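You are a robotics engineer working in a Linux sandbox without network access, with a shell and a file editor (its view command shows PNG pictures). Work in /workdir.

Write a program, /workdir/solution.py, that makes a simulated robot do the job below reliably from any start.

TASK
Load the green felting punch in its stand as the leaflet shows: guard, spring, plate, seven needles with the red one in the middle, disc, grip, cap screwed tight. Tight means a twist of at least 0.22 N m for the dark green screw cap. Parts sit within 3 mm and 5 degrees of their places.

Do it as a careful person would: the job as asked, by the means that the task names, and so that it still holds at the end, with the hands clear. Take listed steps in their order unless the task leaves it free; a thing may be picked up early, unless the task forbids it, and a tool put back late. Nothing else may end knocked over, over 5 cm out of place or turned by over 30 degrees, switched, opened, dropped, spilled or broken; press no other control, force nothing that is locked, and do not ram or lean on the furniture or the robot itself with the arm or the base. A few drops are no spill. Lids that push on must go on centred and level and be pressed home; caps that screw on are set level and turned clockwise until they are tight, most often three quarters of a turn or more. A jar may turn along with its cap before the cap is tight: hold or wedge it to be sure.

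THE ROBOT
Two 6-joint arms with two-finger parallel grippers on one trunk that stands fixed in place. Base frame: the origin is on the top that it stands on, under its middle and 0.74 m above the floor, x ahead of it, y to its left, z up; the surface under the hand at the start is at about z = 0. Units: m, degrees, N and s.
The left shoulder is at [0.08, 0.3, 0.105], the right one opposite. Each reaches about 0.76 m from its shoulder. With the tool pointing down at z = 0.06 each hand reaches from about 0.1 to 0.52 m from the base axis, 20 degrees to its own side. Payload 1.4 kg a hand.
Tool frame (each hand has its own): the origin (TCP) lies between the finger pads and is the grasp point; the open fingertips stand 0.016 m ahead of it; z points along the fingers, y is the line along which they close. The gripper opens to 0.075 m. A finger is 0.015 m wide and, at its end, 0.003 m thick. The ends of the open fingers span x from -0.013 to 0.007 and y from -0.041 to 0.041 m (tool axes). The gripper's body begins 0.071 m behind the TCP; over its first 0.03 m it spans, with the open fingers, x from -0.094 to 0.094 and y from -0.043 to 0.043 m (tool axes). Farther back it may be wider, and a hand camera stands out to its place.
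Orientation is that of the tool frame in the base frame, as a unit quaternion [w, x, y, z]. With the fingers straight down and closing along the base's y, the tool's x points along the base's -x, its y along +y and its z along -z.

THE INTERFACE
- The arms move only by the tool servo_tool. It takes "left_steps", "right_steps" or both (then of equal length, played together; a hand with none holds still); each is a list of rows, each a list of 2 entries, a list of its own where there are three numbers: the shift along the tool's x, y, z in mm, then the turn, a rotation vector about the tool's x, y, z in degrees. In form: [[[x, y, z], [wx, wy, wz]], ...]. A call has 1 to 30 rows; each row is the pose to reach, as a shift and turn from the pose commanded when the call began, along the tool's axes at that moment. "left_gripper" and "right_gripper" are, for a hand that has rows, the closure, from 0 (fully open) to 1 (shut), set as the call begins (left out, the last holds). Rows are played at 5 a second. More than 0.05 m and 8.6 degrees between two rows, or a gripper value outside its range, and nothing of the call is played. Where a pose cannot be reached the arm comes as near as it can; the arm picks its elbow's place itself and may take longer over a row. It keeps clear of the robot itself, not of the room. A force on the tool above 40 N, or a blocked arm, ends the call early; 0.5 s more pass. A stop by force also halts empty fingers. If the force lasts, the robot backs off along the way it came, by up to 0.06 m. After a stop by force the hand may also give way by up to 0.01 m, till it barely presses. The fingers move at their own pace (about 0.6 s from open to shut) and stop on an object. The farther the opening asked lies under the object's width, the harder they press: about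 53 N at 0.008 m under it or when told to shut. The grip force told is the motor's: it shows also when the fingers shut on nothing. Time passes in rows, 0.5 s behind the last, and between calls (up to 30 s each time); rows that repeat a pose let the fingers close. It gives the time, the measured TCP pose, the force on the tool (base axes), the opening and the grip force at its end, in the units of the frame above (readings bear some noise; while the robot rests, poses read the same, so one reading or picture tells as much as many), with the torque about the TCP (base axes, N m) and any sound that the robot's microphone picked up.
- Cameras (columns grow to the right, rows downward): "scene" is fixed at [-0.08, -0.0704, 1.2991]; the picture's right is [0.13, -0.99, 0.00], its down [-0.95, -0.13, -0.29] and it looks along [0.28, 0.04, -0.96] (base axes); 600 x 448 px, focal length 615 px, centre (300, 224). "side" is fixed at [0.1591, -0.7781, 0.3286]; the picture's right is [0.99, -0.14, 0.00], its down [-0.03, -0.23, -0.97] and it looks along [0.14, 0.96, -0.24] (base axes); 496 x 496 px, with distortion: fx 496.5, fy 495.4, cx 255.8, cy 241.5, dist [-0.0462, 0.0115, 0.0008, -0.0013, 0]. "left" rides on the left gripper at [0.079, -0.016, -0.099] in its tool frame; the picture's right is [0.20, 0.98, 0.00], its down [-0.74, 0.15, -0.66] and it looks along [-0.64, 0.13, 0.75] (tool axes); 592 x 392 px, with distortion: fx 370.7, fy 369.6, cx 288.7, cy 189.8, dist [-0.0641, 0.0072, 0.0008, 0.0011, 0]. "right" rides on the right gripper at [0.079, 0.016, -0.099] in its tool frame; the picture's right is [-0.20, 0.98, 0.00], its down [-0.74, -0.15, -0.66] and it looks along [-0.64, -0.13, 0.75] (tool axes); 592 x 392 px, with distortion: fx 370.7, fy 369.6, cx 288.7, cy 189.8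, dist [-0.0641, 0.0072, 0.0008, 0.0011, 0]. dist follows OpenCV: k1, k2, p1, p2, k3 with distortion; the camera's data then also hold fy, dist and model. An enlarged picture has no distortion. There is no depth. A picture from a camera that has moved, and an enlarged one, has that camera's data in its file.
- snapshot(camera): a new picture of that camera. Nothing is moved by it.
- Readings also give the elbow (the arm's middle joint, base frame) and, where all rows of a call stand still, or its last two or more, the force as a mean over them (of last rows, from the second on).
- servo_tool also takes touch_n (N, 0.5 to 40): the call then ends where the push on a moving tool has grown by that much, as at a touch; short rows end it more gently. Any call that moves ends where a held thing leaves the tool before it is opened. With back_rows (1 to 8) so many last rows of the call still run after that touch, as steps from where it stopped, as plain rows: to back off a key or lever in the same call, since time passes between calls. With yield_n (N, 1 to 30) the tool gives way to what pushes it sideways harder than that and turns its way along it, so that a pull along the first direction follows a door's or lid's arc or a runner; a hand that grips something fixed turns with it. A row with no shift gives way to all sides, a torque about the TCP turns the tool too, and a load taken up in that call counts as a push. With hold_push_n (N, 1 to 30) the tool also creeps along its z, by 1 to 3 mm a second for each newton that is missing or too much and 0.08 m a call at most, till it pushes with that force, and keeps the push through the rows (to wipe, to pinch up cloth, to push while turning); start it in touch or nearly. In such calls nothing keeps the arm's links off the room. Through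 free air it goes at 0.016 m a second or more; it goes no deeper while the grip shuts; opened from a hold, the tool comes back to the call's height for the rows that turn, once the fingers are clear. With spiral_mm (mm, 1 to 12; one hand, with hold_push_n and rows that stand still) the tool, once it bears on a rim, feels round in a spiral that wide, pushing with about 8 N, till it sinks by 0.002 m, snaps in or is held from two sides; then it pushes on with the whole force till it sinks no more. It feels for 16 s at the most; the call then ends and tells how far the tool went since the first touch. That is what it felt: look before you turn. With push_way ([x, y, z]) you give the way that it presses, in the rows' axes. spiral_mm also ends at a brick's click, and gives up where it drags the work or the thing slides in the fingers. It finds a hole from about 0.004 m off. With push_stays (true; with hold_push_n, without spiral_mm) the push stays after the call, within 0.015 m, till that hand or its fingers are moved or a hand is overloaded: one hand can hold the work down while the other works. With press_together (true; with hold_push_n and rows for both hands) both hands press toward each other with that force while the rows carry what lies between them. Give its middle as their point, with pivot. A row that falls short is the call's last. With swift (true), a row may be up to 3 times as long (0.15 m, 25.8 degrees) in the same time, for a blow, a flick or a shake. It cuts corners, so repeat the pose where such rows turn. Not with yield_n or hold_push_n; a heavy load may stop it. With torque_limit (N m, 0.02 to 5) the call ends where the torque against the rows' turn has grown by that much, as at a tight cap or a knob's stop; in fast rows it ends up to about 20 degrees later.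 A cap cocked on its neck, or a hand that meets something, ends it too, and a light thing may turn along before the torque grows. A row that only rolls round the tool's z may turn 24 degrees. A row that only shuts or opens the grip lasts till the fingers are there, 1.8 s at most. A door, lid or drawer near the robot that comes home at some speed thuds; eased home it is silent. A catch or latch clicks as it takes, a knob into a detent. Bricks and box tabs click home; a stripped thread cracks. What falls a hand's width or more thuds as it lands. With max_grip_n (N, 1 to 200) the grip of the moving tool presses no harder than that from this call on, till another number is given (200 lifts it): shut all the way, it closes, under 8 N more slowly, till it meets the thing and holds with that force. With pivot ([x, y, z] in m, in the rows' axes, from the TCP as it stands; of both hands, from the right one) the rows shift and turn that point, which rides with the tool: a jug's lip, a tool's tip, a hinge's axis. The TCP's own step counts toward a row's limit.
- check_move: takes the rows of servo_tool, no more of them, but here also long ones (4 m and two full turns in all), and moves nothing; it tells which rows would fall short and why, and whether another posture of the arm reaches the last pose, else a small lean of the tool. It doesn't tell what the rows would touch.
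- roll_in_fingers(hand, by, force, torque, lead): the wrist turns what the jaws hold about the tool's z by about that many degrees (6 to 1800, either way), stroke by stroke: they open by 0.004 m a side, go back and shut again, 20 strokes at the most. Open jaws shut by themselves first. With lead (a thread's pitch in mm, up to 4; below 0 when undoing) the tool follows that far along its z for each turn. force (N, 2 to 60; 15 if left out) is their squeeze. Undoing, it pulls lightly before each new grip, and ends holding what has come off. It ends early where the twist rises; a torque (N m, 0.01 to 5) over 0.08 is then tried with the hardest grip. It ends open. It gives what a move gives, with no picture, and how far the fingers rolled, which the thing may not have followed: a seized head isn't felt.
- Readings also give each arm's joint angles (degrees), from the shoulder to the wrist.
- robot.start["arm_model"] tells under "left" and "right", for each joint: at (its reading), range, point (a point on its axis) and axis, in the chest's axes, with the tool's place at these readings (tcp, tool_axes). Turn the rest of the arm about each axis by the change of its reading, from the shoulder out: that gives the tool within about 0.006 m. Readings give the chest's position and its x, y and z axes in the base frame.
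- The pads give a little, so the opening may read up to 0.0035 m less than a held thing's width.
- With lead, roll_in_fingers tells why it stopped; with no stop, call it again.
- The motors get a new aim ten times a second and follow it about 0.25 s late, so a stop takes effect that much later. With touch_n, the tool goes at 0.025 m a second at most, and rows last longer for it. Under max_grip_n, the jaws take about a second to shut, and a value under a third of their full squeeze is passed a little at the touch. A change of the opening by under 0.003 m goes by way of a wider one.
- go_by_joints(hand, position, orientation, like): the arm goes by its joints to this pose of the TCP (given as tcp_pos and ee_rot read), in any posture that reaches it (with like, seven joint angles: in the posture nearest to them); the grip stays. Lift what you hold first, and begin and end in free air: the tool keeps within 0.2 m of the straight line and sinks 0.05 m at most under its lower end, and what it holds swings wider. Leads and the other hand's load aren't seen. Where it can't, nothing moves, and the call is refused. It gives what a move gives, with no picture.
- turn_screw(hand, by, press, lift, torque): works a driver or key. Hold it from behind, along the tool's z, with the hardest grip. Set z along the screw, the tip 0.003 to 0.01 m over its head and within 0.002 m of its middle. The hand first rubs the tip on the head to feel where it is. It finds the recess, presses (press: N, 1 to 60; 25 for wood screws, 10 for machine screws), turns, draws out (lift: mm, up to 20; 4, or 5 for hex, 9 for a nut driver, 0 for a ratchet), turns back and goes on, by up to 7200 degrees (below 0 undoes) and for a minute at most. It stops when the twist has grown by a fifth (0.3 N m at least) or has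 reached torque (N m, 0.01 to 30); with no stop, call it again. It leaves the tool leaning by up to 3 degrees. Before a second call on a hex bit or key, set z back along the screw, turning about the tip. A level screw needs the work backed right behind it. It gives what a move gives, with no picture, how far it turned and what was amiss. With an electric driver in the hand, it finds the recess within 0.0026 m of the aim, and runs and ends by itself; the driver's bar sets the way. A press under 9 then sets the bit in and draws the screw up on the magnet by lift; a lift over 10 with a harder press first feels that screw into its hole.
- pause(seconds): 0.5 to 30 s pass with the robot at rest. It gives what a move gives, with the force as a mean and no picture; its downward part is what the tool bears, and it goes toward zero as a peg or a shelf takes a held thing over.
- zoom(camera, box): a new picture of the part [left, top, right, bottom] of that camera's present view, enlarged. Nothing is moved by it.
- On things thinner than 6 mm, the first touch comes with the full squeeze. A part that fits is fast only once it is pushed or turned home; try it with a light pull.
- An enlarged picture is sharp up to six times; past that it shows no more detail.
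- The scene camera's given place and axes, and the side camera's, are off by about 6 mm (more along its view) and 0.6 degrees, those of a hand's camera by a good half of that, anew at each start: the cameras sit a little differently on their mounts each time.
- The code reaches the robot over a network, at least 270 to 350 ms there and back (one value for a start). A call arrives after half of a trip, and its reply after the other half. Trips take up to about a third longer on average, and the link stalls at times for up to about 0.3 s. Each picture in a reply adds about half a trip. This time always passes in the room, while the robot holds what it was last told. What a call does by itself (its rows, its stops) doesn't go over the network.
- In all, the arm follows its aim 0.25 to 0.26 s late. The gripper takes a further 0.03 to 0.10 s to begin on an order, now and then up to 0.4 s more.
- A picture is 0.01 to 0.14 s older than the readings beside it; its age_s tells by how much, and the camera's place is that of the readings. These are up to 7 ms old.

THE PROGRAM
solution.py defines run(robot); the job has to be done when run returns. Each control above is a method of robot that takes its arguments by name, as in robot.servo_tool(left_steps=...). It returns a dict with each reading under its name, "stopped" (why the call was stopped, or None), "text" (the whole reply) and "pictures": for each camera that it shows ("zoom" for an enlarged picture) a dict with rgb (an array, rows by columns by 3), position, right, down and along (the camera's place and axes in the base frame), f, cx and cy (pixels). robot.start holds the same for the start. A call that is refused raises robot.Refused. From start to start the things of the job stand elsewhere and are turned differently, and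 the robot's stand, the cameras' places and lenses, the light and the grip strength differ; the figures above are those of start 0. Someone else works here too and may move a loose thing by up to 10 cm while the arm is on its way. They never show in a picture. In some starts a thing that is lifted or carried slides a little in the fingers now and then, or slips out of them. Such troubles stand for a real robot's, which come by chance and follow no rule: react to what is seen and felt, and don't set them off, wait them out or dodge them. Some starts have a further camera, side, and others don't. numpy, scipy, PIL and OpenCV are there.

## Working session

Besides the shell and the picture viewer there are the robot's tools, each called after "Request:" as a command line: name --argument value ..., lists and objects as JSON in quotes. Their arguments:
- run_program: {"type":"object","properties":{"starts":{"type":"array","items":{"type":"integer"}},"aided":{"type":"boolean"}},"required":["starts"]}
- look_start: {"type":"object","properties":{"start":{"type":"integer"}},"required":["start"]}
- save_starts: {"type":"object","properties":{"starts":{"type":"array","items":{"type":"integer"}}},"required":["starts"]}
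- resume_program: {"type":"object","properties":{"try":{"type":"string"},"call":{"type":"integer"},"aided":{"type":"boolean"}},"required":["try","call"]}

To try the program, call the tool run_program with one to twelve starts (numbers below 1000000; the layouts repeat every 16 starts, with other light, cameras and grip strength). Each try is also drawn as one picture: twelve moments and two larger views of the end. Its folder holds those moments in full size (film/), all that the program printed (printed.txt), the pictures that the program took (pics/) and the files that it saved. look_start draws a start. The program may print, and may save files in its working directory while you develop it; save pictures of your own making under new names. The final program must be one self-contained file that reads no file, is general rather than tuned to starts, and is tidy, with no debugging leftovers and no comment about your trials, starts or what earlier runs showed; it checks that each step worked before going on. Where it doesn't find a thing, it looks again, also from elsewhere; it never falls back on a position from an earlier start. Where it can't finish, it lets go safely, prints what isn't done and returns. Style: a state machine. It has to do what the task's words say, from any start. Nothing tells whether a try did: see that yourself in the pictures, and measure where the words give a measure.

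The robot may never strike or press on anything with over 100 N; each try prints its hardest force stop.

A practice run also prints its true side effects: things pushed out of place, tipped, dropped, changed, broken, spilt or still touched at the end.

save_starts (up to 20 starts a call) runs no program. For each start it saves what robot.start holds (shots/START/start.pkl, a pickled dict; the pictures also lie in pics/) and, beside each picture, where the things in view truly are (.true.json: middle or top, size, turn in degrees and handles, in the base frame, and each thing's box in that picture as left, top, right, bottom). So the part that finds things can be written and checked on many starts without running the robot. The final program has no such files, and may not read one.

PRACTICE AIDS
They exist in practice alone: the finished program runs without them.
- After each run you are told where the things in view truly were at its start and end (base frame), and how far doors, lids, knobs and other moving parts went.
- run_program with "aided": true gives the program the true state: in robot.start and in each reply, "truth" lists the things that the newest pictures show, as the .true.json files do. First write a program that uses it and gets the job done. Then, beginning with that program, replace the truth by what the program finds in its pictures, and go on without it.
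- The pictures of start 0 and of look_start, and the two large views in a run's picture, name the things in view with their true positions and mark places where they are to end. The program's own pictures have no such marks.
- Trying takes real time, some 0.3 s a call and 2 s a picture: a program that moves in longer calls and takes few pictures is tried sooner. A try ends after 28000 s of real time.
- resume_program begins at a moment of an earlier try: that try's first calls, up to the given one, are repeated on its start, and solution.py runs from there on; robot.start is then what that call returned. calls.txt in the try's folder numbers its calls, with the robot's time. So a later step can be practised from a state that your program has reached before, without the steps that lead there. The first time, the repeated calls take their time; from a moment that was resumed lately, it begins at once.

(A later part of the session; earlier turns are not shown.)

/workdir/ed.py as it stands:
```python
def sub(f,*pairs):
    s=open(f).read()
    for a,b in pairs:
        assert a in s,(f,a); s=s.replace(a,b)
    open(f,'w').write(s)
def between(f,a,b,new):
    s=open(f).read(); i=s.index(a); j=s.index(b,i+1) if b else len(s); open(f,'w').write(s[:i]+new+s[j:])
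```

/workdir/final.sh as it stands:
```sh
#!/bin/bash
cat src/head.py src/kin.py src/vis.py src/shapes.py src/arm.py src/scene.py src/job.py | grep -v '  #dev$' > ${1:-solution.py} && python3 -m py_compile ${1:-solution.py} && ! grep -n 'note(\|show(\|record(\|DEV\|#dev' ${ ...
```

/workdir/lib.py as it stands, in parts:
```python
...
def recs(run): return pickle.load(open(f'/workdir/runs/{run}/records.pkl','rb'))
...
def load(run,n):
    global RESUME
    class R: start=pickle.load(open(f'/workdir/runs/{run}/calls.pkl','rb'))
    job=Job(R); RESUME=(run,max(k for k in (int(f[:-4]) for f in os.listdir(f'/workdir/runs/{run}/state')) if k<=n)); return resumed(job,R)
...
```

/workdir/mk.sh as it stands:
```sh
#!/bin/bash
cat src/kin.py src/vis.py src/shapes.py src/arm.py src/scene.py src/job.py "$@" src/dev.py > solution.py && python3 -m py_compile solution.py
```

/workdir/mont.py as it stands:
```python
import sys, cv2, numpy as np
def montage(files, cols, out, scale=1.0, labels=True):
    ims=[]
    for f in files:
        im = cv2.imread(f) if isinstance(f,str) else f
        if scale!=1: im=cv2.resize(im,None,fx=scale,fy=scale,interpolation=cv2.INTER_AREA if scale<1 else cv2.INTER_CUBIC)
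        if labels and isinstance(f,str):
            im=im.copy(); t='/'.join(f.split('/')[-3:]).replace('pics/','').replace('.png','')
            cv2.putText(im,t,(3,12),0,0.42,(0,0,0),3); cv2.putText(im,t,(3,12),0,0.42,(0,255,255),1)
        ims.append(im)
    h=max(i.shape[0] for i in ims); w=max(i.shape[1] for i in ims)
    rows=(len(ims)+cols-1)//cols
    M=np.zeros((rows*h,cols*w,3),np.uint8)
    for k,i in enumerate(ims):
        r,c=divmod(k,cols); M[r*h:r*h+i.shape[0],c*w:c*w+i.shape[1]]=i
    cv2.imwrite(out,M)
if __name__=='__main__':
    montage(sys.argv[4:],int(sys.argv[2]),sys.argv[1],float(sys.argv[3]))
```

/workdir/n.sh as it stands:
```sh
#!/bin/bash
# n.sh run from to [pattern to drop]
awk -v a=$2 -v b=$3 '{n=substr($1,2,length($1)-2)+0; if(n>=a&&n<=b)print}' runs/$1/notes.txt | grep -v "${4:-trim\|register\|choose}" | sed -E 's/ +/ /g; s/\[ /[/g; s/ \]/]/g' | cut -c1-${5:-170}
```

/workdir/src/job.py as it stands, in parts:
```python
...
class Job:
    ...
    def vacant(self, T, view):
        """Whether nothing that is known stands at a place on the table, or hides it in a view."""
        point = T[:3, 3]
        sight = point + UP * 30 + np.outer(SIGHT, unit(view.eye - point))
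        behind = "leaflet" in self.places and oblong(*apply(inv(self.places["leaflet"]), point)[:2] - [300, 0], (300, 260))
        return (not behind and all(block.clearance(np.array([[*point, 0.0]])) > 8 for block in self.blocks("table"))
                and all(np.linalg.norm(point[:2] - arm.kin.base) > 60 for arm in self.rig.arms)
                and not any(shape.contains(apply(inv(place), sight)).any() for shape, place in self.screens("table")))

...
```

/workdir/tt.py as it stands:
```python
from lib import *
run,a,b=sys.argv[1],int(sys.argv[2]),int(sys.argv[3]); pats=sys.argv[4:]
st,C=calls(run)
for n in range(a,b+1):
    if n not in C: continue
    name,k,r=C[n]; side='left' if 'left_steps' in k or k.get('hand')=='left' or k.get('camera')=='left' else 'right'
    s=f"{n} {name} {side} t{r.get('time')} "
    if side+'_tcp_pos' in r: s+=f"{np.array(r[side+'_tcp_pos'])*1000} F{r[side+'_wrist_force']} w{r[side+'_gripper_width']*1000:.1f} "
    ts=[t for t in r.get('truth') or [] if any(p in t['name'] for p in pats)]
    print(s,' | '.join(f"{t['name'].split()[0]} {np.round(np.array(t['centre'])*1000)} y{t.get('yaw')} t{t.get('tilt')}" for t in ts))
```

```bash
cd /workdir && grep "found\|STATE\|standing" runs/060_start170/notes.txt | sed -E 's/ +/ /g' | cut -c1-420 | head -44; ./n.sh 060_start202 77 83 "register"; python3 tt.py 060_start202 72 84 disc; python3 - <<'EOF'
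from lib import *
job=load('060_start170',119); print([a.kin.base for a in job.rig.arms],[a.errors[6:9] for a in job.rig.arms])
for r in recs('060_start170'):
    if r['kind']=='top' and r['centre'][2]==10 and np.linalg.norm(r['centre'][:2]-[130,-303])<35: print(r['n'],round(r['score'],2),r['centre'],r['looks'])
EOF
```

```text
[0] STATE prepare guard t 0
[8] STATE survey guard t 10.3
[21] found leaflet 1.0
[21] found barrel 0.83 195,-130; barrel 0.83 195,-130; barrel 0.34 195,-130;
[22] standing [ 192.01 -126.79 9.54] 1.03 0.7
[22] found rack 0.9
[23] standing [283.14 6.88 6.18] 3.24 0.82
[23] found guard 0.84 -13,113; guard 0.84 -13,113; plate 0.78 142,228; grip 0.77 303,-242; plate 0.73 142,228; cap 0.67 116,-120; disc 0.66 117,-306; spring 0.48 107,35; disc 0.43 118,-306; cap 0.37 116,-120; spring 0.35 115,26; spring 0.35 -10,110; disc 0.33 302,-240; spring 0.32 -13,113;
[23] STATE calibrate guard t 16.4
[71] STATE choose guard t 115.9
[71] STATE search disc t 115.9
[79] found
[79] found
[87] found
[87] found
[95] found
[95] found
[103] found
[103] found
[111] found
[111] found
[119] found
[119] found disc 0.30 261,403;
[119] STATE calibrate disc t 202.8
[119] STATE choose disc t 202.8
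[119] STATE pick disc t 202.8
[125] STATE recover disc t 210.1
[126] STATE survey disc t 212.3
[139] found leaflet 1.0
[139] found
[139] found rack 0.9
[140] standing [283.13 6.89 6.2 ] 3.24 0.82
[140] found grip 0.77 303,-242; cap 0.68 116,-120; disc 0.66 117,-306; disc 0.45 118,-306; cap 0.37 116,-120; disc 0.33 302,-240;
[140] STATE calibrate disc t 219.4
[140] STATE choose disc t 219.4
[140] STATE search disc t 219.4
[148] found
[148] found
[156] found
[156] found
[164] found
[164] found
[172] found
[172] found
[77] seen disc [-0.68 -4.55 -0.32] 0.7 0.84
[78] trim [1.46 -0.47 0.58 0.12 -0.37 0.04] [-0.43 -0.72 0. 0. 0. 0.79]
[80] at grasp [0.19 -0.01 1.23] [0.01 -0.34 1.38]
[81] gripped 26.2
[81] TROUBLE pick the jaws have not got hold of the disc
[81] STATE recover disc t 136.3
72 servo_tool right t122.0 [ 271.  -445.3  249.7] F[-0.9, 0.1, -0.4] w45.0  black [ 138. -303.    7.] y100.0 t0
73 check_move right tNone  black [ 138. -303.    7.] y100.0 t0
74 servo_tool right t125.8 [ 158.5 -302.1   86.8] F[0.0, -2.6, 1.6] w45.0  black [ 138. -303.    7.] y100.0 t0
75 go_by_joints right t126.9 [ 158.5 -302.3   86.6] F[0.4, 0.3, 0.2] w45.0  black [ 138. -303.    7.] y100.0 t0
76 check_move right tNone  black [ 138. -303.    7.] y100.0 t0
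77 zoom right tNone  black [ 138. -303.    7.] y100.0 t0
78 servo_tool right t131.2 [ 141.8 -301.2   45.9] F[0.7, 1.6, 2.8] w45.0  black [ 195. -324.    7.] y95.0 t0
79 servo_tool right t132.5 [ 143.4 -301.4   46.4] F[2.0, -2.5, -1.0] w45.0  black [ 195. -324.    7.] y95.0 t0
80 servo_tool right t135.0 [ 138.  -298.2   32.4] F[0.5, -0.8, 2.3] w45.0  black [ 195. -324.    7.] y95.0 t0
81 servo_tool right t136.3 [ 137.6 -298.4   32.4] F[-0.8, 0.6, 0.6] w26.2  black [ 195. -324.    7.] y95.0 t0
82 servo_tool right t137.7 [ 137.6 -298.5   32.4] F[0.1, 0.0, 0.2] w45.2  black [ 195. -324.    7.] y95.0 t0
83 servo_tool right t140.0 [ 140.  -299.5   47. ] F[-1.5, -0.2, -3.6] w45.2  black [ 195. -324.    7.] y95.0 t0
84 servo_tool right t142.3 [ 141.3 -300.    62.2] F[-0.3, 0.0, -3.1] w45.2  black [ 195. -324.    7.] y95.0 t0
[array([ 60., 300.]), array([  60., -300.])] [array([-19.85,  -2.55,  -0.88]), array([-37.69,  -6.58,  -5.02])]
23 0.79 [ 117. -306.   10.] [-0.85  0.03 -0.02  0.04 -0.81]
23 0.52 [ 118. -306.   10.] [-0.83  0.03 -0.02  0.04 -0.86]
140 0.79 [ 117. -306.   10.] [-0.85  0.03 -0.01  0.04 -0.82]
140 0.53 [ 118. -306.   10.] [-0.83  0.03 -0.01  0.03 -0.85]
```

```bash
cd /workdir && python3 - <<'EOF'
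import glob,re,numpy as np
out=set()
for f in glob.glob('runs/0[2-6]*/notes.txt'):
    for l in open(f):
        if '] found ' in l:
            for n,s,x,y in re.findall(r'(\w+) (0\.\d+) (-?\d+),(-?\d+);',l):
                d=np.hypot(int(x)-60,abs(int(y))-300)
                if d<72: out.add((round(d),n,s,x,y,f.split('start')[1].split('/')[0]))
print(sorted(out)[:60])
from ed import *
sub('src/job.py',("np.linalg.norm(point[:2] - arm.kin.base) > 60 for arm","np.linalg.norm(point[:2] - arm.kin.base - arm.errors[6:8]) > 50 for arm"))
EOF
./mk.sh && (timeout 300 python3 fake.py 10 | cut -c1-500 & timeout 300 python3 fake.py 13 | cut -c1-500; wait); ./final.sh && cp solution.py old/final_b.py && diff old/final_a.py old/final_b.py
```

```text
[(28, 'spring', '0.30', '48', '-275', '116'), (57, 'disc', '0.66', '117', '-306', '170'), (58, 'disc', '0.43', '118', '-306', '170'), (58, 'disc', '0.45', '118', '-306', '170'), (68, 'disc', '0.71', '128', '-297', '186'), (68, 'disc', '0.72', '128', '-297', '186'), (71, 'disc', '0.66', '131', '-302', '138'), (71, 'disc', '0.68', '131', '-302', '138')]
Not done: tightening the cap
13 807 1158 23 guard 1.3 L(0,20,0) spring 1.06 L(-30,20,0) plate 1.8 L(-90,20,0) red n1.19 L(-30,20,0) n1 2.12 L(-30,20,0) n2 1.79 L(-30,20,0) n3 0.87 L(-30,20,0) n4 0.49 L(-30,20,0) n5 0.42 L(-30,20,0) n6 0.41 L(-20,20,0) disc 0.5 R(80,20,0) grip 1.33 R(40,15,0) cap 0.1 R(20,20,0) []
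Not done: tightening the cap
10 838 1230 26 guard 1.1 L(-90,20,0) spring 0.16 L(-70,20,0) plate 4.51 R(80,25,0) red n1.72 R(40,20,0) n1 0.68 R(40,20,0) n2 1.16 R(40,20,0) n3 2.22 R(40,20,0) n4 2.81 R(40,20,0) n5 2.63 L(-30,30,0) n6 2.35 L(-30,30,0) disc 17.27 R(-40,-25,-6) disc 2.72 R(-10,10,0) grip 0.24 R(10,20,0) cap 2.16 R(10,20,0) []
1205,1206c1205,1206
<     """A tool pose lifted by a height in the plane of its jaws."""
<     way = UP - T[:3, 1] * T[2, 1]
---
>     """A tool pose lifted by a height in the plane of its jaws; fingers that lean backward go out along their length."""
>     way = T[:3, 2] if T[2, 0] > 0 else UP - T[:3, 1] * T[2, 1]
1307c1307
<                 and all(np.linalg.norm(point[:2] - arm.kin.base) > 60 for arm in self.rig.arms)
---
>                 and all(np.linalg.norm(point[:2] - arm.kin.base - arm.errors[6:8]) > 50 for arm in self.rig.arms)
1528c1528,1529
<                     room = rig.room(arm, arm.solve(T), blocks, part.loose(12))
---
>                     room = min(rig.room(arm, arm.solve(drawn_up(T, lift)), blocks, part.loose(12))
>                                for lift in (0, CRUISE + part.bite))
```

Request:
run_program --starts '[210,211,212,213,214,215,216,217,218,219]'

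```text
start 210: the program ran to its end; ended at 1313 s after 858 calls; force stops 0; side effects: none; picture: runs/061_start210/film.png
truly, at the start (base frame, m): clear guard tube middle [0.068, 0.125, 0.018], turned 61.0 degrees; guard spring middle [0.165, 0.087, 0.012], turned -122.0 degrees; white needle plate middle [0.237, 0.305, 0.013], turned 40.0 degrees; black pressure disc middle [0.172, -0.013, 0.007], turned 178.0 degrees; orange grip ring middle [0.193, -0.204, 0.01], turned -86.0 degrees; dark green screw cap middle [0.374, -0.064, 0.022], turned 128.0 degrees; folded teal t-shirt middle [0.293, -0.424, 0.03], turned -89.0 degrees; folded teal t-shirt middle [0.299, -0.419, 0.01], turned -91.0 degrees; beech needle rack middle [0.336, 0.116, 0.023], turned -81.0 degrees; mended teal t-shirt middle [0.549, -0.417, 0.033], its own corners (two of the hem, then the upper outer ends) [[0.451, -0.443, 0.002], [0.542, -0.455, 0.002], [0.622, -0.484, 0.003], [0.508, -0.348, 0.003]], the middle of its top edge [0.651, -0.383, 0.009], 22% lying open; green punch barrel middle [0.265, -0.08, 0.07], turned -90.0 degrees; punch leaflet middle [0.547, 0.057, 0.133], turned -83.0 degrees
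truly, at the end (base frame, m): guard spring middle [0.265, -0.079, 0.067], turned -123.0 degrees; white needle plate middle [0.266, -0.079, 0.093], turned -31.0 degrees; black pressure disc middle [0.266, -0.079, 0.109], turned 151.0 degrees; orange grip ring middle [0.264, -0.079, 0.07], turned 7.0 degrees; dark green screw cap middle [0.265, -0.08, 0.102], turned 110.0 degrees; folded teal t-shirt middle [0.293, -0.424, 0.03], turned -89.0 degrees; folded teal t-shirt middle [0.299, -0.419, 0.01], turned -91.0 degrees; mended teal t-shirt middle [0.549, -0.417, 0.033], its own corners (two of the hem, then the upper outer ends) [[0.451, -0.443, 0.002], [0.542, -0.455, 0.002], [0.622, -0.484, 0.003], [0.508, -0.348, 0.003]], the middle of its top edge [0.651, -0.383, 0.009], 22% lying open; green punch barrel middle [0.265, -0.08, 0.07], turned -91.0 degrees; beech needle rack middle [0.338, 0.116, 0.023], turned -81.0 degrees

start 211: the program ran to its end; ended at 1279 s after 839 calls; force stops 0; side effects: none; picture: runs/061_start211/film.png
truly, at the start (base frame, m): clear guard tube middle [0.194, 0.193, 0.018], turned -83.0 degrees; guard spring middle [0.188, 0.114, 0.012], turned -128.0 degrees; white needle plate middle [0.253, 0.206, 0.013], turned -9.0 degrees; red topped needle middle [0.334, 0.1, 0.047], turned -2.0 degrees; yellow topped needle middle [0.334, 0.07, 0.047], turned -2.0 degrees; yellow topped needle middle [0.333, 0.04, 0.047], turned -2.0 degrees; yellow topped needle middle [0.338, 0.22, 0.047], turned -2.0 degrees; yellow topped needle middle [0.337, 0.19, 0.047], turned -2.0 degrees; yellow topped needle middle [0.336, 0.16, 0.047], turned -2.0 degrees; yellow topped needle middle [0.335, 0.13, 0.047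], turned -2.0 degrees; black pressure disc middle [0.259, -0.19, 0.007], turned 130.0 degrees; orange grip ring middle [0.119, -0.12, 0.01], turned -69.0 degrees; dark green screw cap middle [0.197, 0.014, 0.022], turned 94.0 degrees; beech needle rack middle [0.333, 0.13, 0.023], turned -92.0 degrees; punch leaflet middle [0.509, 0.111, 0.133], turned -85.0 degrees; folded teal t-shirt middle [0.293, -0.424, 0.03], turned -89.0 degrees
truly, at the end (base frame, m): clear guard tube middle [0.265, -0.081, 0.038], turned -149.0 degrees; guard spring middle [0.266, -0.081, 0.067], turned -141.0 degrees; white needle plate middle [0.265, -0.08, 0.093], turned -31.0 degrees; red topped needle middle [0.266, -0.083, 0.062], turned -67.0 degrees; yellow topped needle middle [0.266, -0.074, 0.062], turned -65.0 degrees; yellow topped needle middle [0.274, -0.079, 0.062], turned -63.0 degrees; yellow topped needle middle [0.274, -0.088, 0.062], turned -64.0 degrees; yellow topped needle middle [0.266, -0.092, 0.062], turned -64.0 degrees; yellow topped needle middle [0.259, -0.087, 0.062], turned -65.0 degrees; yellow topped needle middle [0.259, -0.078, 0.062], turned -64.0 degrees; black pressure disc middle [0.265, -0.08, 0.109], turned 147.0 degrees; orange grip ring middle [0.265, -0.08, 0.07], turned -53.0 degrees; dark green screw cap middle [0.265, -0.08, 0.102], turned 83.0 degrees; folded teal t-shirt middle [0.293, -0.424, 0.03], turned -89.0 degrees; folded teal t-shirt middle [0.299, -0.419, 0.01], turned -91.0 degrees; mended teal t-shirt middle [0.549, -0.417, 0.033], its own corners (two of the hem, then the upper outer ends) [[0.451, -0.443, 0.002], [0.542, -0.455, 0.002], [0.622, -0.484, 0.003], [0.508, -0.348, 0.003]], the middle of its top edge [0.651,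 -0.383, 0.009], 22% lying open

start 212: the program ran to its end; ended at 1486 s after 982 calls; force stops 0; side effects: none; picture: runs/061_start212/film.png
truly, at the start (base frame, m): clear guard tube middle [0.357, 0.227, 0.018], turned 75.0 degrees; guard spring middle [0.132, -0.011, 0.012], turned -98.0 degrees; white needle plate middle [0.177, 0.168, 0.013], turned -130.0 degrees; red topped needle middle [0.362, 0.017, 0.047], turned 25.0 degrees; yellow topped needle middle [0.375, -0.011, 0.047], turned 25.0 degrees; yellow topped needle middle [0.312, 0.126, 0.047], turned 25.0 degrees; yellow topped needle middle [0.325, 0.098, 0.047], turned 25.0 degrees; yellow topped needle middle [0.337, 0.071, 0.047], turned 25.0 degrees; yellow topped needle middle [0.35, 0.044, 0.047], turned 25.0 degrees; black pressure disc middle [0.166, -0.194, 0.007], turned 81.0 degrees; orange grip ring middle [0.391, -0.289, 0.01], turned 47.0 degrees; dark green screw cap middle [0.376, -0.118, 0.022], turned 74.0 degrees; green punch barrel middle [0.265, -0.13, 0.07], turned -90.0 degrees; folded teal t-shirt middle [0.293, -0.474, 0.03], turned -89.0 degrees; folded teal t-shirt middle [0.299, -0.469, 0.01], turned -91.0 degrees; mended teal t-shirt middle [0.549, -0.467, 0.033], its own corners (two of the hem, then the upper outer ends) [[0.451, -0.493, 0.002], [0.542, -0.505, 0.002], [0.622, -0.534, 0.003], [0.508, -0.398, 0.003]], the middle of its top edge [0.651, -0.433, 0.009], 22% lying open
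truly, at the end (base frame, m): clear guard tube middle [0.265, -0.129, 0.038], turned 10.0 degrees; guard spring middle [0.265, -0.129, 0.067], turned -160.0 degrees; white needle plate middle [0.265, -0.129, 0.093], turned 149.0 degrees; red topped needle middle [0.266, -0.131, 0.062], turned -61.0 degrees; yellow topped needle middle [0.274, -0.123, 0.062], turned 38.0 degrees; yellow topped needle middle [0.266, -0.14, 0.062], turned -64.0 degrees; yellow topped needle middle [0.258, -0.136, 0.062], turned -69.0 degrees; yellow topped needle middle [0.259, -0.127, 0.062], turned -62.0 degrees; yellow topped needle middle [0.266, -0.122, 0.062], turned -61.0 degrees; black pressure disc middle [0.265, -0.129, 0.109], turned 96.0 degrees; orange grip ring middle [0.266, -0.13, 0.07], turned 87.0 degrees; dark green screw cap middle [0.265, -0.13, 0.102], turned 52.0 degrees; folded teal t-shirt middle [0.293, -0.474, 0.03], turned -89.0 degrees; folded teal t-shirt middle [0.299, -0.469, 0.01], turned -91.0 degrees; mended teal t-shirt middle [0.549, -0.467, 0.033], its own corners (two of the hem, then the upper outer ends) [[0.451, -0.493, 0.002], [0.542, -0.505, 0.002], [0.622, -0.534, 0.003], [0.508, -0.398, 0.003]], the middle of its top edge [0.651, -0.433, 0.009], 22% lying open; green punch barrel middle [0.265, -0.13, 0.07], turned -91.0 degrees
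Trouble in insert: the spring does not go in
Trouble in insert: the spring does not go in
Trouble in draw: the red needle sticks in the rack

start 213: the program ran to its end; ended at 1273 s after 903 calls; force stops 0; side effects: none; picture: runs/061_start213/film.png
truly, at the start (base frame, m): clear guard tube middle [0.396, -0.073, 0.018], turned 10.0 degrees; guard spring middle [0.232, 0.099, 0.012], turned -87.0 degrees; white needle plate middle [0.228, 0.226, 0.013], turned 178.0 degrees; red topped needle middle [0.356, 0.054, 0.047], turned 4.0 degrees; yellow topped needle middle [0.358, 0.024, 0.047], turned 4.0 degrees; yellow topped needle middle [0.361, -0.006, 0.047], turned 4.0 degrees; yellow topped needle middle [0.354, 0.084, 0.047], turned 4.0 degrees; black pressure disc middle [0.25, -0.192, 0.007], turned -113.0 degrees; orange grip ring middle [0.173, -0.169, 0.01], turned -146.0 degrees; dark green screw cap middle [0.099, -0.081, 0.022], turned 102.0 degrees; folded teal t-shirt middle [0.293, -0.424, 0.03], turned -89.0 degrees; folded teal t-shirt middle [0.299, -0.419, 0.01], turned -91.0 degrees; mended teal t-shirt middle [0.549, -0.417, 0.033], its own corners (two of the hem, then the upper outer ends) [[0.451, -0.443, 0.002], [0.542, -0.455, 0.002], [0.622, -0.484, 0.003], [0.508, -0.348, 0.003]], the middle of its top edge [0.651, -0.383, 0.009], 22% lying open; beech needle rack middle [0.352, 0.084, 0.023], turned -86.0 degrees; green punch barrel middle [0.265, -0.08, 0.07], turned -90.0 degrees; punch leaflet middle [0.564, -0.017, 0.133], turned -81.0 degrees
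truly, at the end (base frame, m): clear guard tube middle [0.265, -0.079, 0.038], turned 34.0 degrees; guard spring middle [0.265, -0.08, 0.067], turned -101.0 degrees; white needle plate middle [0.265, -0.079, 0.093], turned 87.0 degrees; red topped needle middle [0.266, -0.081, 0.062], turned -57.0 degrees; yellow topped needle middle [0.274, -0.082, 0.062], turned 44.0 degrees; yellow topped needle middle [0.266, -0.086, 0.062], turned 43.0 degrees; yellow topped needle middle [0.274, -0.077, 0.062], turned -64.0 degrees; black pressure disc middle [0.265, -0.079, 0.109], turned -102.0 degrees; orange grip ring middle [0.265, -0.08, 0.07], turned -131.0 degrees; dark green screw cap middle [0.265, -0.08, 0.102], turned 58.0 degrees; folded teal t-shirt middle [0.293, -0.424, 0.03], turned -89.0 degrees; folded teal t-shirt middle [0.299, -0.419, 0.01], turned -91.0 degrees; mended teal t-shirt middle [0.549, -0.417, 0.033], its own corners (two of the hem, then the upper outer ends) [[0.451, -0.443, 0.002], [0.542, -0.455, 0.002], [0.622, -0.484, 0.003], [0.508, -0.348, 0.003]], the middle of its top edge [0.651, -0.383, 0.009], 22% lying open; green punch barrel middle [0.265, -0.08, 0.07], turned -92.0 degrees; beech needle rack middle [0.353, 0.084, 0.023], turned -85.0 degrees
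Trouble in insert: the plate does not come to the middle

start 214: the program ran to its end; ended at 1186 s after 807 calls; force stops 0; side effects: none; picture: runs/061_start214/film.png
truly, at the start (base frame, m): clear guard tube middle [0.163, 0.053, 0.018], turned -57.0 degrees; guard spring middle [0.177, 0.124, 0.012], turned -66.0 degrees; white needle plate middle [0.006, 0.161, 0.013], turned -163.0 degrees; yellow topped needle middle [0.265, 0.282, 0.047], turned -4.0 degrees; yellow topped needle middle [0.263, 0.252, 0.047], turned -4.0 degrees; black pressure disc middle [0.081, -0.066, 0.007], turned -106.0 degrees; orange grip ring middle [0.372, -0.202, 0.01], turned -127.0 degrees; dark green screw cap middle [0.283, -0.058, 0.022], turned 111.0 degrees; mended teal t-shirt middle [0.499, -0.367, 0.033], its own corners (two of the hem, then the upper outer ends) [[0.401, -0.393, 0.002], [0.492, -0.405, 0.002], [0.572, -0.434, 0.003], [0.458, -0.298, 0.003]], the middle of its top edge [0.601, -0.333, 0.009], 22% lying open; beech needle rack middle [0.257, 0.192, 0.023], turned -94.0 degrees; folded teal t-shirt middle [0.243, -0.374, 0.03], turned -89.0 degrees; folded teal t-shirt middle [0.249, -0.369, 0.01], turned -91.0 degrees; punch leaflet middle [0.433, 0.08, 0.133], turned -90.0 degrees; green punch barrel middle [0.215, -0.03, 0.07], turned -90.0 degrees
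truly, at the end (base frame, m): clear guard tube middle [0.215, -0.03, 0.038], turned -55.0 degrees; guard spring middle [0.214, -0.03, 0.067], turned -86.0 degrees; white needle plate middle [0.214, -0.03, 0.093], turned -94.0 degrees; yellow topped needle middle [0.223, -0.028, 0.062], turned -73.0 degrees; yellow topped needle middle [0.223, -0.037, 0.062], turned -67.0 degrees; black pressure disc middle [0.214, -0.029, 0.109], turned -130.0 degrees; orange grip ring middle [0.215, -0.03, 0.07], turned -91.0 degrees; dark green screw cap middle [0.215, -0.03, 0.102], turned 143.0 degrees; folded teal t-shirt middle [0.243, -0.374, 0.03], turned -89.0 degrees; folded teal t-shirt middle [0.249, -0.369, 0.01], turned -91.0 degrees; mended teal t-shirt middle [0.499, -0.367, 0.033], its own corners (two of the hem, then the upper outer ends) [[0.401, -0.393, 0.002], [0.492, -0.405, 0.002], [0.572, -0.434, 0.003], [0.458, -0.298, 0.003]], the middle of its top edge [0.601, -0.333, 0.009], 22% lying open; beech needle rack middle [0.258, 0.192, 0.023], turned -94.0 degrees; punch leaflet middle [0.434, 0.082, 0.133], turned -90.0 degrees

start 215: the program ran to its end; ended at 1386 s after 924 calls; force stops 0; side effects: none; picture: runs/061_start215/film.png
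truly, at the start (base frame, m): clear guard tube middle [0.356, -0.137, 0.018], turned 21.0 degrees; guard spring middle [0.216, 0.058, 0.012], turned -75.0 degrees; white needle plate middle [0.256, 0.243, 0.013], turned 115.0 degrees; yellow topped needle middle [0.402, 0.217, 0.047], turned -20.0 degrees; yellow topped needle middle [0.391, 0.189, 0.047], turned -20.0 degrees; yellow topped needle middle [0.381, 0.161, 0.047], turned -20.0 degrees; black pressure disc middle [0.394, -0.043, 0.007], turned -41.0 degrees; orange grip ring middle [0.123, -0.084, 0.01], turned 54.0 degrees; dark green screw cap middle [0.244, -0.236, 0.022], turned 101.0 degrees; beech needle rack middle [0.368, 0.133, 0.023], turned -110.0 degrees; folded teal t-shirt middle [0.293, -0.424, 0.03], turned -89.0 degrees; folded teal t-shirt middle [0.299, -0.419, 0.01], turned -91.0 degrees; mended teal t-shirt middle [0.549, -0.417, 0.033], its own corners (two of the hem, then the upper outer ends) [[0.451, -0.443, 0.002], [0.542, -0.455, 0.002], [0.622, -0.484, 0.003], [0.508, -0.348, 0.003]], the middle of its top edge [0.651, -0.383, 0.009], 22% lying open; green punch barrel middle [0.265, -0.08, 0.07], turned -90.0 degrees; punch leaflet middle [0.566, 0.031, 0.133], turned -89.0 degrees
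truly, at the end (base frame, m): clear guard tube middle [0.264, -0.08, 0.038], turned 29.0 degrees; guard spring middle [0.265, -0.08, 0.067], turned -78.0 degrees; white needle plate middle [0.265, -0.08, 0.093], turned 28.0 degrees; yellow topped needle middle [0.266, -0.091, 0.062], turned -70.0 degrees; yellow topped needle middle [0.258, -0.087, 0.062], turned -63.0 degrees; yellow topped needle middle [0.259, -0.077, 0.062], turned -59.0 degrees; black pressure disc middle [0.264, -0.08, 0.109], turned -48.0 degrees; orange grip ring middle [0.265, -0.08, 0.07], turned 41.0 degrees; dark green screw cap middle [0.265, -0.08, 0.102], turned 130.0 degrees; folded teal t-shirt middle [0.293, -0.424, 0.03], turned -89.0 degrees; folded teal t-shirt middle [0.299, -0.419, 0.01], turned -91.0 degrees; mended teal t-shirt middle [0.549, -0.417, 0.033], its own corners (two of the hem, then the upper outer ends) [[0.451, -0.443, 0.002], [0.542, -0.455, 0.002], [0.622, -0.484, 0.003], [0.508, -0.348, 0.003]], the middle of its top edge [0.651, -0.383, 0.009], 22% lying open; beech needle rack middle [0.37, 0.133, 0.023], turned -111.0 degrees; green punch barrel middle [0.265, -0.08, 0.07], turned -91.0 degrees
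truly, parts that move: light switch rocker turns from -7 (shut) to 7 (open) degrees: 7 at the start, 7 to 7 on the way, 7 at the end
Trouble in draw: the needle 1 sticks in the rack

start 216: the program ran to its end; ended at 1203 s after 810 calls; force stops 0; side effects: none; picture: runs/061_start216/film.png
truly, at the start (base frame, m): clear guard tube middle [0.158, -0.126, 0.018], turned 1.0 degrees; guard spring middle [0.245, 0.095, 0.012], turned 167.0 degrees; white needle plate middle [0.181, 0.246, 0.013], turned 12.0 degrees; yellow topped needle middle [0.339, 0.067, 0.047], turned -21.0 degrees; yellow topped needle middle [0.404, 0.234, 0.047], turned -21.0 degrees; yellow topped needle middle [0.393, 0.206, 0.047], turned -21.0 degrees; yellow topped needle middle [0.382, 0.178, 0.047], turned -21.0 degrees; black pressure disc middle [0.383, -0.007, 0.007], turned -50.0 degrees; orange grip ring middle [0.389, -0.122, 0.01], turned -158.0 degrees; dark green screw cap middle [0.194, -0.02, 0.022], turned -178.0 degrees; beech needle rack middle [0.369, 0.151, 0.023], turned -111.0 degrees; folded teal t-shirt middle [0.293, -0.424, 0.03], turned -89.0 degrees; folded teal t-shirt middle [0.299, -0.419, 0.01], turned -91.0 degrees; mended teal t-shirt middle [0.549, -0.417, 0.033], its own corners (two of the hem, then the upper outer ends) [[0.451, -0.443, 0.002], [0.542, -0.455, 0.002], [0.622, -0.484, 0.003], [0.508, -0.348, 0.003]], the middle of its top edge [0.651, -0.383, 0.009], 22% lying open; green punch barrel middle [0.265, -0.08, 0.07], turned -90.0 degrees; punch leaflet middle [0.566, 0.003, 0.133], turned -88.0 degrees
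truly, at the end (base frame, m): clear guard tube middle [0.265, -0.079, 0.038], turned -6.0 degrees; guard spring middle [0.265, -0.08, 0.067], turned 164.0 degrees; white needle plate middle [0.266, -0.08, 0.093], turned -93.0 degrees; yellow topped needle middle [0.267, -0.092, 0.062], turned -65.0 degrees; yellow topped needle middle [0.259, -0.087, 0.062], turned -62.0 degrees; yellow topped needle middle [0.259, -0.078, 0.062], turned -67.0 degrees; yellow topped needle middle [0.267, -0.074, 0.062], turned -68.0 degrees; black pressure disc middle [0.266, -0.081, 0.109], turned -79.0 degrees; orange grip ring middle [0.264, -0.08, 0.07], turned -145.0 degrees; dark green screw cap middle [0.265, -0.08, 0.102], turned -179.0 degrees; folded teal t-shirt middle [0.293, -0.424, 0.03], turned -89.0 degrees; folded teal t-shirt middle [0.299, -0.419, 0.01], turned -91.0 degrees; mended teal t-shirt middle [0.549, -0.417, 0.033], its own corners (two of the hem, then the upper outer ends) [[0.451, -0.443, 0.002], [0.542, -0.455, 0.002], [0.622, -0.484, 0.003], [0.508, -0.348, 0.003]], the middle of its top edge [0.651, -0.383, 0.009], 22% lying open; beech needle rack middle [0.371, 0.151, 0.023], turned -111.0 degrees; green punch barrel middle [0.265, -0.08, 0.07], turned -91.0 degrees
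truly, parts that move: light switch rocker turns from -7 (shut) to 7 (open) degrees: 7 at the start, 7 to 7 on the way, 7 at the end

start 217: the program ran to its end; ended at 1194 s after 833 calls; force stops 0; side effects: none; picture: runs/061_start217/film.png
truly, at the start (base frame, m): clear guard tube middle [0.357, 0.163, 0.018], turned 157.0 degrees; guard spring middle [0.157, 0.13, 0.012], turned -52.0 degrees; white needle plate middle [0.237, 0.362, 0.013], turned -84.0 degrees; red topped needle middle [0.282, 0.135, 0.047], turned 0.0 degrees; yellow topped needle middle [0.282, 0.105, 0.047], turned 0.0 degrees; yellow topped needle middle [0.282, 0.075, 0.047], turned 0.0 degrees; yellow topped needle middle [0.282, 0.255, 0.047], turned 0.0 degrees; yellow topped needle middle [0.282, 0.225, 0.047], turned 0.0 degrees; yellow topped needle middle [0.282, 0.195, 0.047], turned 0.0 degrees; yellow topped needle middle [0.282, 0.165, 0.047], turned 0.0 degrees; black pressure disc middle [0.306, -0.184, 0.007], turned -81.0 degrees; orange grip ring middle [0.174, -0.19, 0.01], turned -111.0 degrees; dark green screw cap middle [0.28, -0.116, 0.022], turned -123.0 degrees; mended teal t-shirt middle [0.499, -0.367, 0.033], its own corners (two of the hem, then the upper outer ends) [[0.401, -0.393, 0.002], [0.492, -0.405, 0.002], [0.572, -0.434, 0.003], [0.458, -0.298, 0.003]], the middle of its top edge [0.601, -0.333, 0.009], 22% lying open; folded teal t-shirt middle [0.243, -0.374, 0.03], turned -89.0 degrees; beech needle rack middle [0.28, 0.165, 0.023], turned -90.0 degrees
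truly, at the end (base frame, m): clear guard tube middle [0.215, -0.03, 0.038], turned 104.0 degrees; guard spring middle [0.215, -0.03, 0.067], turned -110.0 degrees; white needle plate middle [0.215, -0.031, 0.093], turned 149.0 degrees; red topped needle middle [0.216, -0.033, 0.062], turned -69.0 degrees; yellow topped needle middle [0.224, -0.038, 0.062], turned -64.0 degrees; yellow topped needle middle [0.216, -0.042, 0.062], turned -66.0 degrees; yellow topped needle middle [0.209, -0.037, 0.062], turned -51.0 degrees; yellow topped needle middle [0.208, -0.029, 0.062], turned -66.0 degrees; yellow topped needle middle [0.216, -0.024, 0.062], turned -60.0 degrees; yellow topped needle middle [0.224, -0.029, 0.062], turned -64.0 degrees; black pressure disc middle [0.215, -0.03, 0.109], turned -52.0 degrees; orange grip ring middle [0.214, -0.029, 0.07], turned -124.0 degrees; dark green screw cap middle [0.215, -0.03, 0.102], turned -114.0 degrees; folded teal t-shirt middle [0.243, -0.374, 0.03], turned -89.0 degrees; folded teal t-shirt middle [0.249, -0.369, 0.01], turned -91.0 degrees; mended teal t-shirt middle [0.499, -0.367, 0.033], its own corners (two of the hem, then the upper outer ends) [[0.401, -0.393, 0.002], [0.492, -0.405, 0.002], [0.572, -0.434, 0.003], [0.458, -0.298, 0.003]], the middle of its top edge [0.601, -0.333, 0.009], 22% lying open
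Trouble in pick: the grip is not where it was

start 218: the program ran to its end; ended at 1638 s after 1113 calls; force stops 0; side effects: none; picture: runs/061_start218/film.png
truly, at the start (base frame, m): clear guard tube middle [0.01, 0.112, 0.018], turned -144.0 degrees; guard spring middle [0.134, 0.027, 0.012], turned -120.0 degrees; white needle plate middle [0.165, 0.226, 0.013], turned 70.0 degrees; red topped needle middle [0.311, -0.026, 0.047], turned 3.0 degrees; yellow topped needle middle [0.313, -0.056, 0.047], turned 3.0 degrees; yellow topped needle middle [0.314, -0.086, 0.047], turned 3.0 degrees; yellow topped needle middle [0.309, 0.004, 0.047], turned 3.0 degrees; black pressure disc middle [0.138, -0.303, 0.007], turned 100.0 degrees; orange grip ring middle [0.322, -0.242, 0.01], turned -22.0 degrees; dark green screw cap middle [0.138, -0.119, 0.022], turned 116.0 degrees; mended teal t-shirt middle [0.499, -0.467, 0.033], its own corners (two of the hem, then the upper outer ends) [[0.401, -0.493, 0.002], [0.492, -0.505, 0.002], [0.572, -0.534, 0.003], [0.458, -0.398, 0.003]], the middle of its top edge [0.601, -0.433, 0.009], 22% lying open; green punch barrel middle [0.215, -0.13, 0.07], turned -90.0 degrees; folded teal t-shirt middle [0.243, -0.474, 0.03], turned -89.0 degrees; folded teal t-shirt middle [0.249, -0.469, 0.01], turned -91.0 degrees; punch leaflet middle [0.498, -0.008, 0.133], turned -81.0 degrees; beech needle rack middle [0.307, 0.004, 0.023], turned -87.0 degrees
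truly, at the end (base frame, m): guard spring middle [0.215, -0.129, 0.067], turned -121.0 degrees; white needle plate middle [0.214, -0.13, 0.093], turned 28.0 degrees; red topped needle middle [0.216, -0.128, 0.062], turned 46.0 degrees; yellow topped needle middle [0.224, -0.124, 0.062], turned 42.0 degrees; yellow topped needle middle [0.224, -0.133, 0.062], turned 42.0 degrees; yellow topped needle middle [0.216, -0.119, 0.062], turned 41.0 degrees; black pressure disc middle [0.214, -0.13, 0.109], turned 129.0 degrees; orange grip ring middle [0.215, -0.129, 0.07], turned 13.0 degrees; dark green screw cap middle [0.215, -0.13, 0.102], turned 141.0 degrees; folded teal t-shirt middle [0.241, -0.476, 0.03], turned -87.0 degrees; folded teal t-shirt middle [0.25, -0.466, 0.01], turned -92.0 degrees; mended teal t-shirt middle [0.499, -0.467, 0.033], its own corners (two of the hem, then the upper outer ends) [[0.401, -0.493, 0.002], [0.492, -0.505, 0.002], [0.572, -0.534, 0.003], [0.458, -0.398, 0.003]], the middle of its top edge [0.601, -0.433, 0.009], 22% lying open; green punch barrel middle [0.215, -0.13, 0.07], turned -91.0 degrees
Trouble in pick: the plate is not where it was
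Trouble in draw: the needle 6 sticks in the rack
Trouble in draw: the rack is not where it was
Trouble in pick: a pose is beyond the right arm's reach

start 219: the program ran to its end; ended at 1235 s after 860 calls; force stops 0; side effects: none; picture: runs/061_start219/film.png
truly, at the start (base frame, m): clear guard tube middle [0.1, -0.047, 0.018], turned -145.0 degrees; guard spring middle [0.225, 0.115, 0.012], turned -113.0 degrees; white needle plate middle [0.196, 0.28, 0.013], turned 77.0 degrees; red topped needle middle [0.352, 0.089, 0.047], turned 13.0 degrees; yellow topped needle middle [0.358, 0.06, 0.047], turned 13.0 degrees; yellow topped needle middle [0.325, 0.206, 0.047], turned 13.0 degrees; yellow topped needle middle [0.331, 0.177, 0.047], turned 13.0 degrees; yellow topped needle middle [0.338, 0.147, 0.047], turned 13.0 degrees; yellow topped needle middle [0.345, 0.118, 0.047], turned 13.0 degrees; black pressure disc middle [0.308, -0.24, 0.007], turned -166.0 degrees; orange grip ring middle [0.35, -0.139, 0.01], turned 70.0 degrees; dark green screw cap middle [0.146, -0.22, 0.022], turned 93.0 degrees; folded teal t-shirt middle [0.293, -0.424, 0.03], turned -89.0 degrees; folded teal t-shirt middle [0.299, -0.419, 0.01], turned -91.0 degrees; beech needle rack middle [0.343, 0.118, 0.023], turned -77.0 degrees; mended teal t-shirt middle [0.549, -0.417, 0.033], its own corners (two of the hem, then the upper outer ends) [[0.451, -0.443, 0.002], [0.542, -0.455, 0.002], [0.622, -0.484, 0.003], [0.508, -0.348, 0.003]], the middle of its top edge [0.651, -0.383, 0.009], 22% lying open
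truly, at the end (base frame, m): clear guard tube middle [0.264, -0.079, 0.038], turned -179.0 degrees; guard spring middle [0.265, -0.079, 0.067], turned -127.0 degrees; white needle plate middle [0.266, -0.079, 0.093], turned 89.0 degrees; red topped needle middle [0.267, -0.082, 0.062], turned -69.0 degrees; yellow topped needle middle [0.267, -0.073, 0.062], turned -67.0 degrees; yellow topped needle middle [0.275, -0.086, 0.062], turned -65.0 degrees; yellow topped needle middle [0.267, -0.091, 0.062], turned -65.0 degrees; yellow topped needle middle [0.259, -0.086, 0.062], turned -68.0 degrees; yellow topped needle middle [0.259, -0.077, 0.062], turned -67.0 degrees; orange grip ring middle [0.264, -0.08, 0.07], turned 95.0 degrees; dark green screw cap middle [0.265, -0.08, 0.102], turned 127.0 degrees; folded teal t-shirt middle [0.293, -0.424, 0.03], turned -89.0 degrees; folded teal t-shirt middle [0.299, -0.419, 0.01], turned -91.0 degrees; mended teal t-shirt middle [0.549, -0.417, 0.033], its own corners (two of the hem, then the upper outer ends) [[0.451, -0.443, 0.002], [0.542, -0.455, 0.002], [0.622, -0.484, 0.003], [0.508, -0.348, 0.003]], the middle of its top edge [0.651, -0.383, 0.009], 22% lying open; green punch barrel middle [0.265, -0.08, 0.07], turned -91.0 degrees; beech needle rack middle [0.344, 0.118, 0.023], turned -77.0 degrees
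```

```bash
cd /workdir; cmp solution.py old/final_b.py && cmp solution.py runs/061_start219/solution.py && echo same; timeout 500 python3 - <<'EOF'
import cv2,glob,numpy as np,os
def blobs(m):
    n,_,st,c=cv2.connectedComponentsWithStats(m.astype(np.uint8)); return c[1:][st[1:,4]>14]
A=[];B=[]
for s in range(210,220):
    fs=sorted(glob.glob(f'runs/061_start{s}/pics/*_zoom.png'),key=lambda f:int(os.path.basename(f).split('_')[0]))
    best=None
    for f in fs[len(fs)*6//10:]:
        im=cv2.imread(f); h=cv2.cvtColor(im,cv2.COLOR_BGR2HSV)
        y=blobs((h[...,0]>19)&(h[...,0]<36)&(h[...,1]>110)&(h[...,2]>90))
        if 5<=len(y)<=7 and np.ptp(y,axis=0).max()<170:
            sc=(len(y)==6,np.ptp(y,axis=0).min())
            if best is None or sc>best[0]: best=(sc,f,y.mean(0))
    if best is None: print(s,'none',len(fs)); A.append(np.zeros((250,250,3),np.uint8))
    else:
        im=cv2.getRectSubPix(cv2.imread(best[1]),(250,250),tuple(map(float,best[2]))); cv2.putText(im,f'{s} {os.path.basename(best[1])[:-9]}',(4,16),0,.5,(255,0,255),2); A.append(im)
    e=cv2.imread(sorted(glob.glob(f'runs/061_start{s}/film/*.png'))[-1]); B.append(cv2.resize(e,(250,187),interpolation=cv2.INTER_AREA))
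cv2.imwrite('v/final_check.png',np.vstack([np.hstack(A[:5]),np.hstack(B[:5]),np.hstack(A[5:]),np.hstack(B[5:])]))
EOF
```

```text
same
```

View /workdir/v/final_check.png

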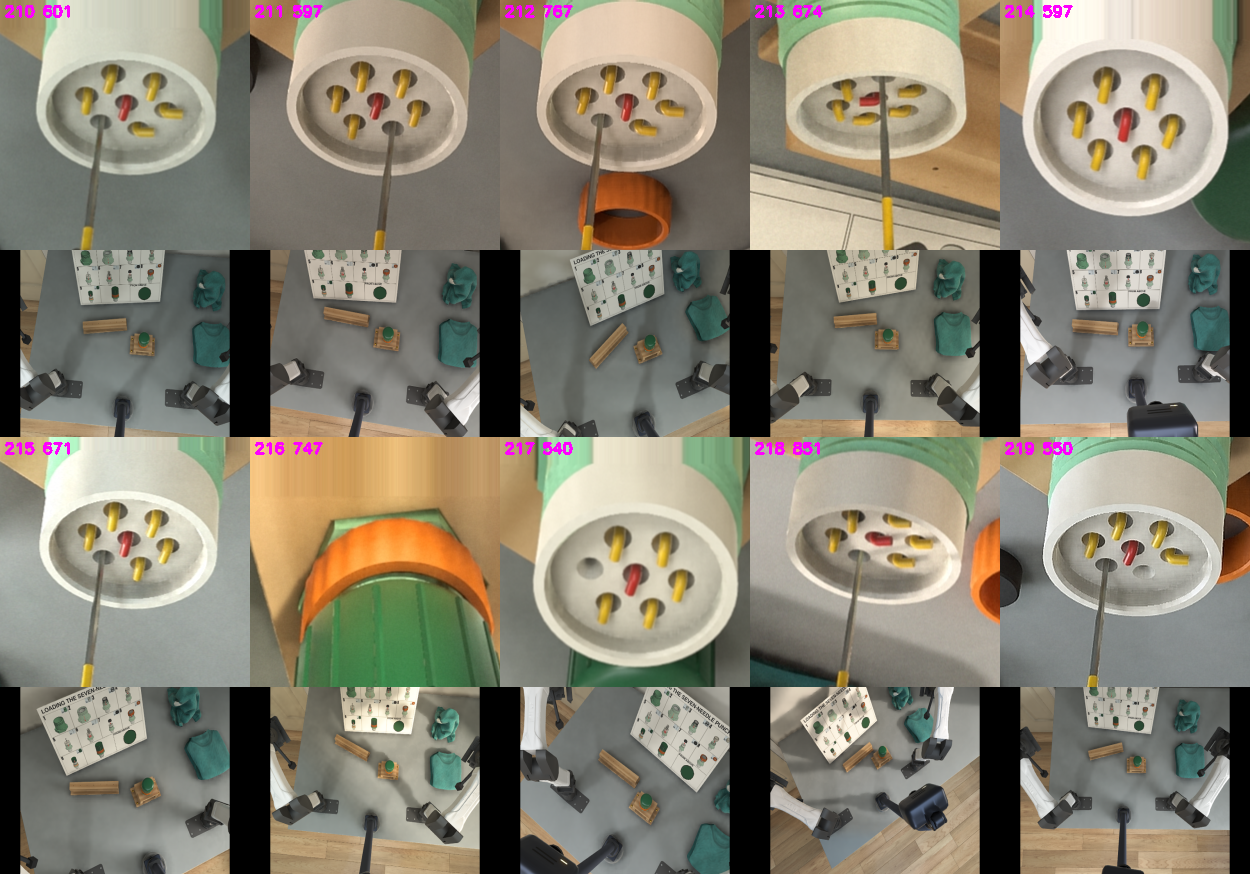

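```bash
cd /workdir && timeout 500 python3 - <<'EOF'
import cv2,glob,numpy as np,os
def blobs(m,hi=900):
    n,_,st,c=cv2.connectedComponentsWithStats(m.astype(np.uint8)); return c[1:][(st[1:,4]>25)&(st[1:,4]<hi)]
A=[]
for s in range(210,220):
    fs=sorted(glob.glob(f'runs/061_start{s}/pics/*_zoom.png'),key=lambda f:int(os.path.basename(f).split('_')[0]))
    best=None
    for i,f in enumerate(fs[len(fs)*6//10:]):
        h=cv2.cvtColor(cv2.imread(f),cv2.COLOR_BGR2HSV)
        y=blobs((h[...,0]>17)&(h[...,0]<36)&(h[...,1]>130)&(h[...,2]>90))
        for r in blobs(((h[...,0]<4)|(h[...,0]>174))&(h[...,1]>140)&(h[...,2]>80)):
            near=y[np.linalg.norm(y-r,axis=1)<75] if len(y) else y
            if 4<=len(near)<=6 and (best is None or (len(near),np.ptp(near,axis=0).min())>best[0]): best=((len(near),np.ptp(near,axis=0).min()),f,r)
    im=cv2.getRectSubPix(cv2.imread(best[1]),(240,240),tuple(map(float,best[2]))); cv2.putText(im,f'{s} {os.path.basename(best[1])[:-9]}',(4,16),0,.5,(255,0,255),2); A.append(im)
cv2.imwrite('v/final_check2.png',np.vstack([np.hstack(A[:5]),np.hstack(A[5:])]))
EOF
grep -c "" solution.py; grep -n "open(\|pickle\|import os\|truth" solution.py
```

```text
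1991
```

View /workdir/v/final_check2.png

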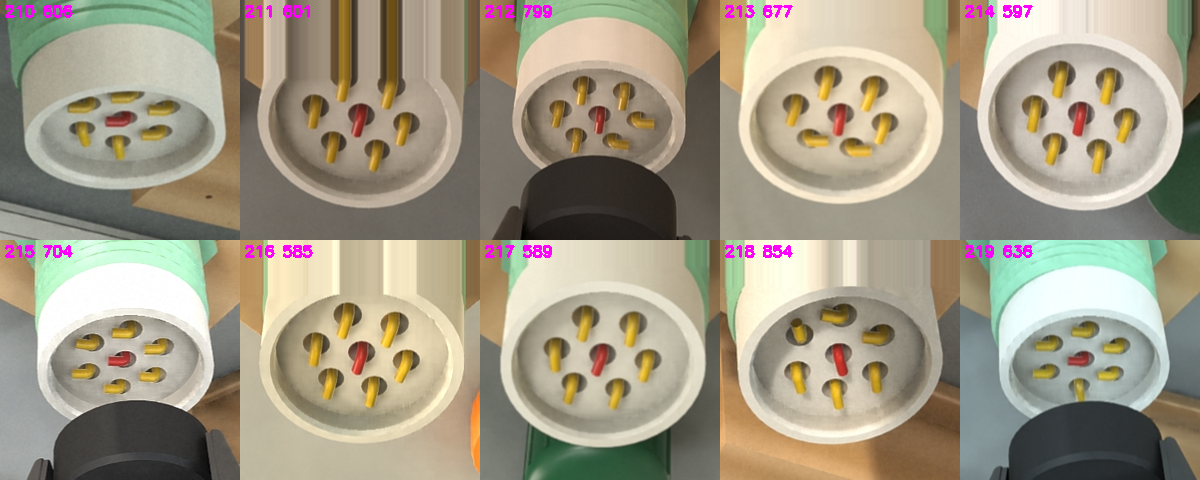

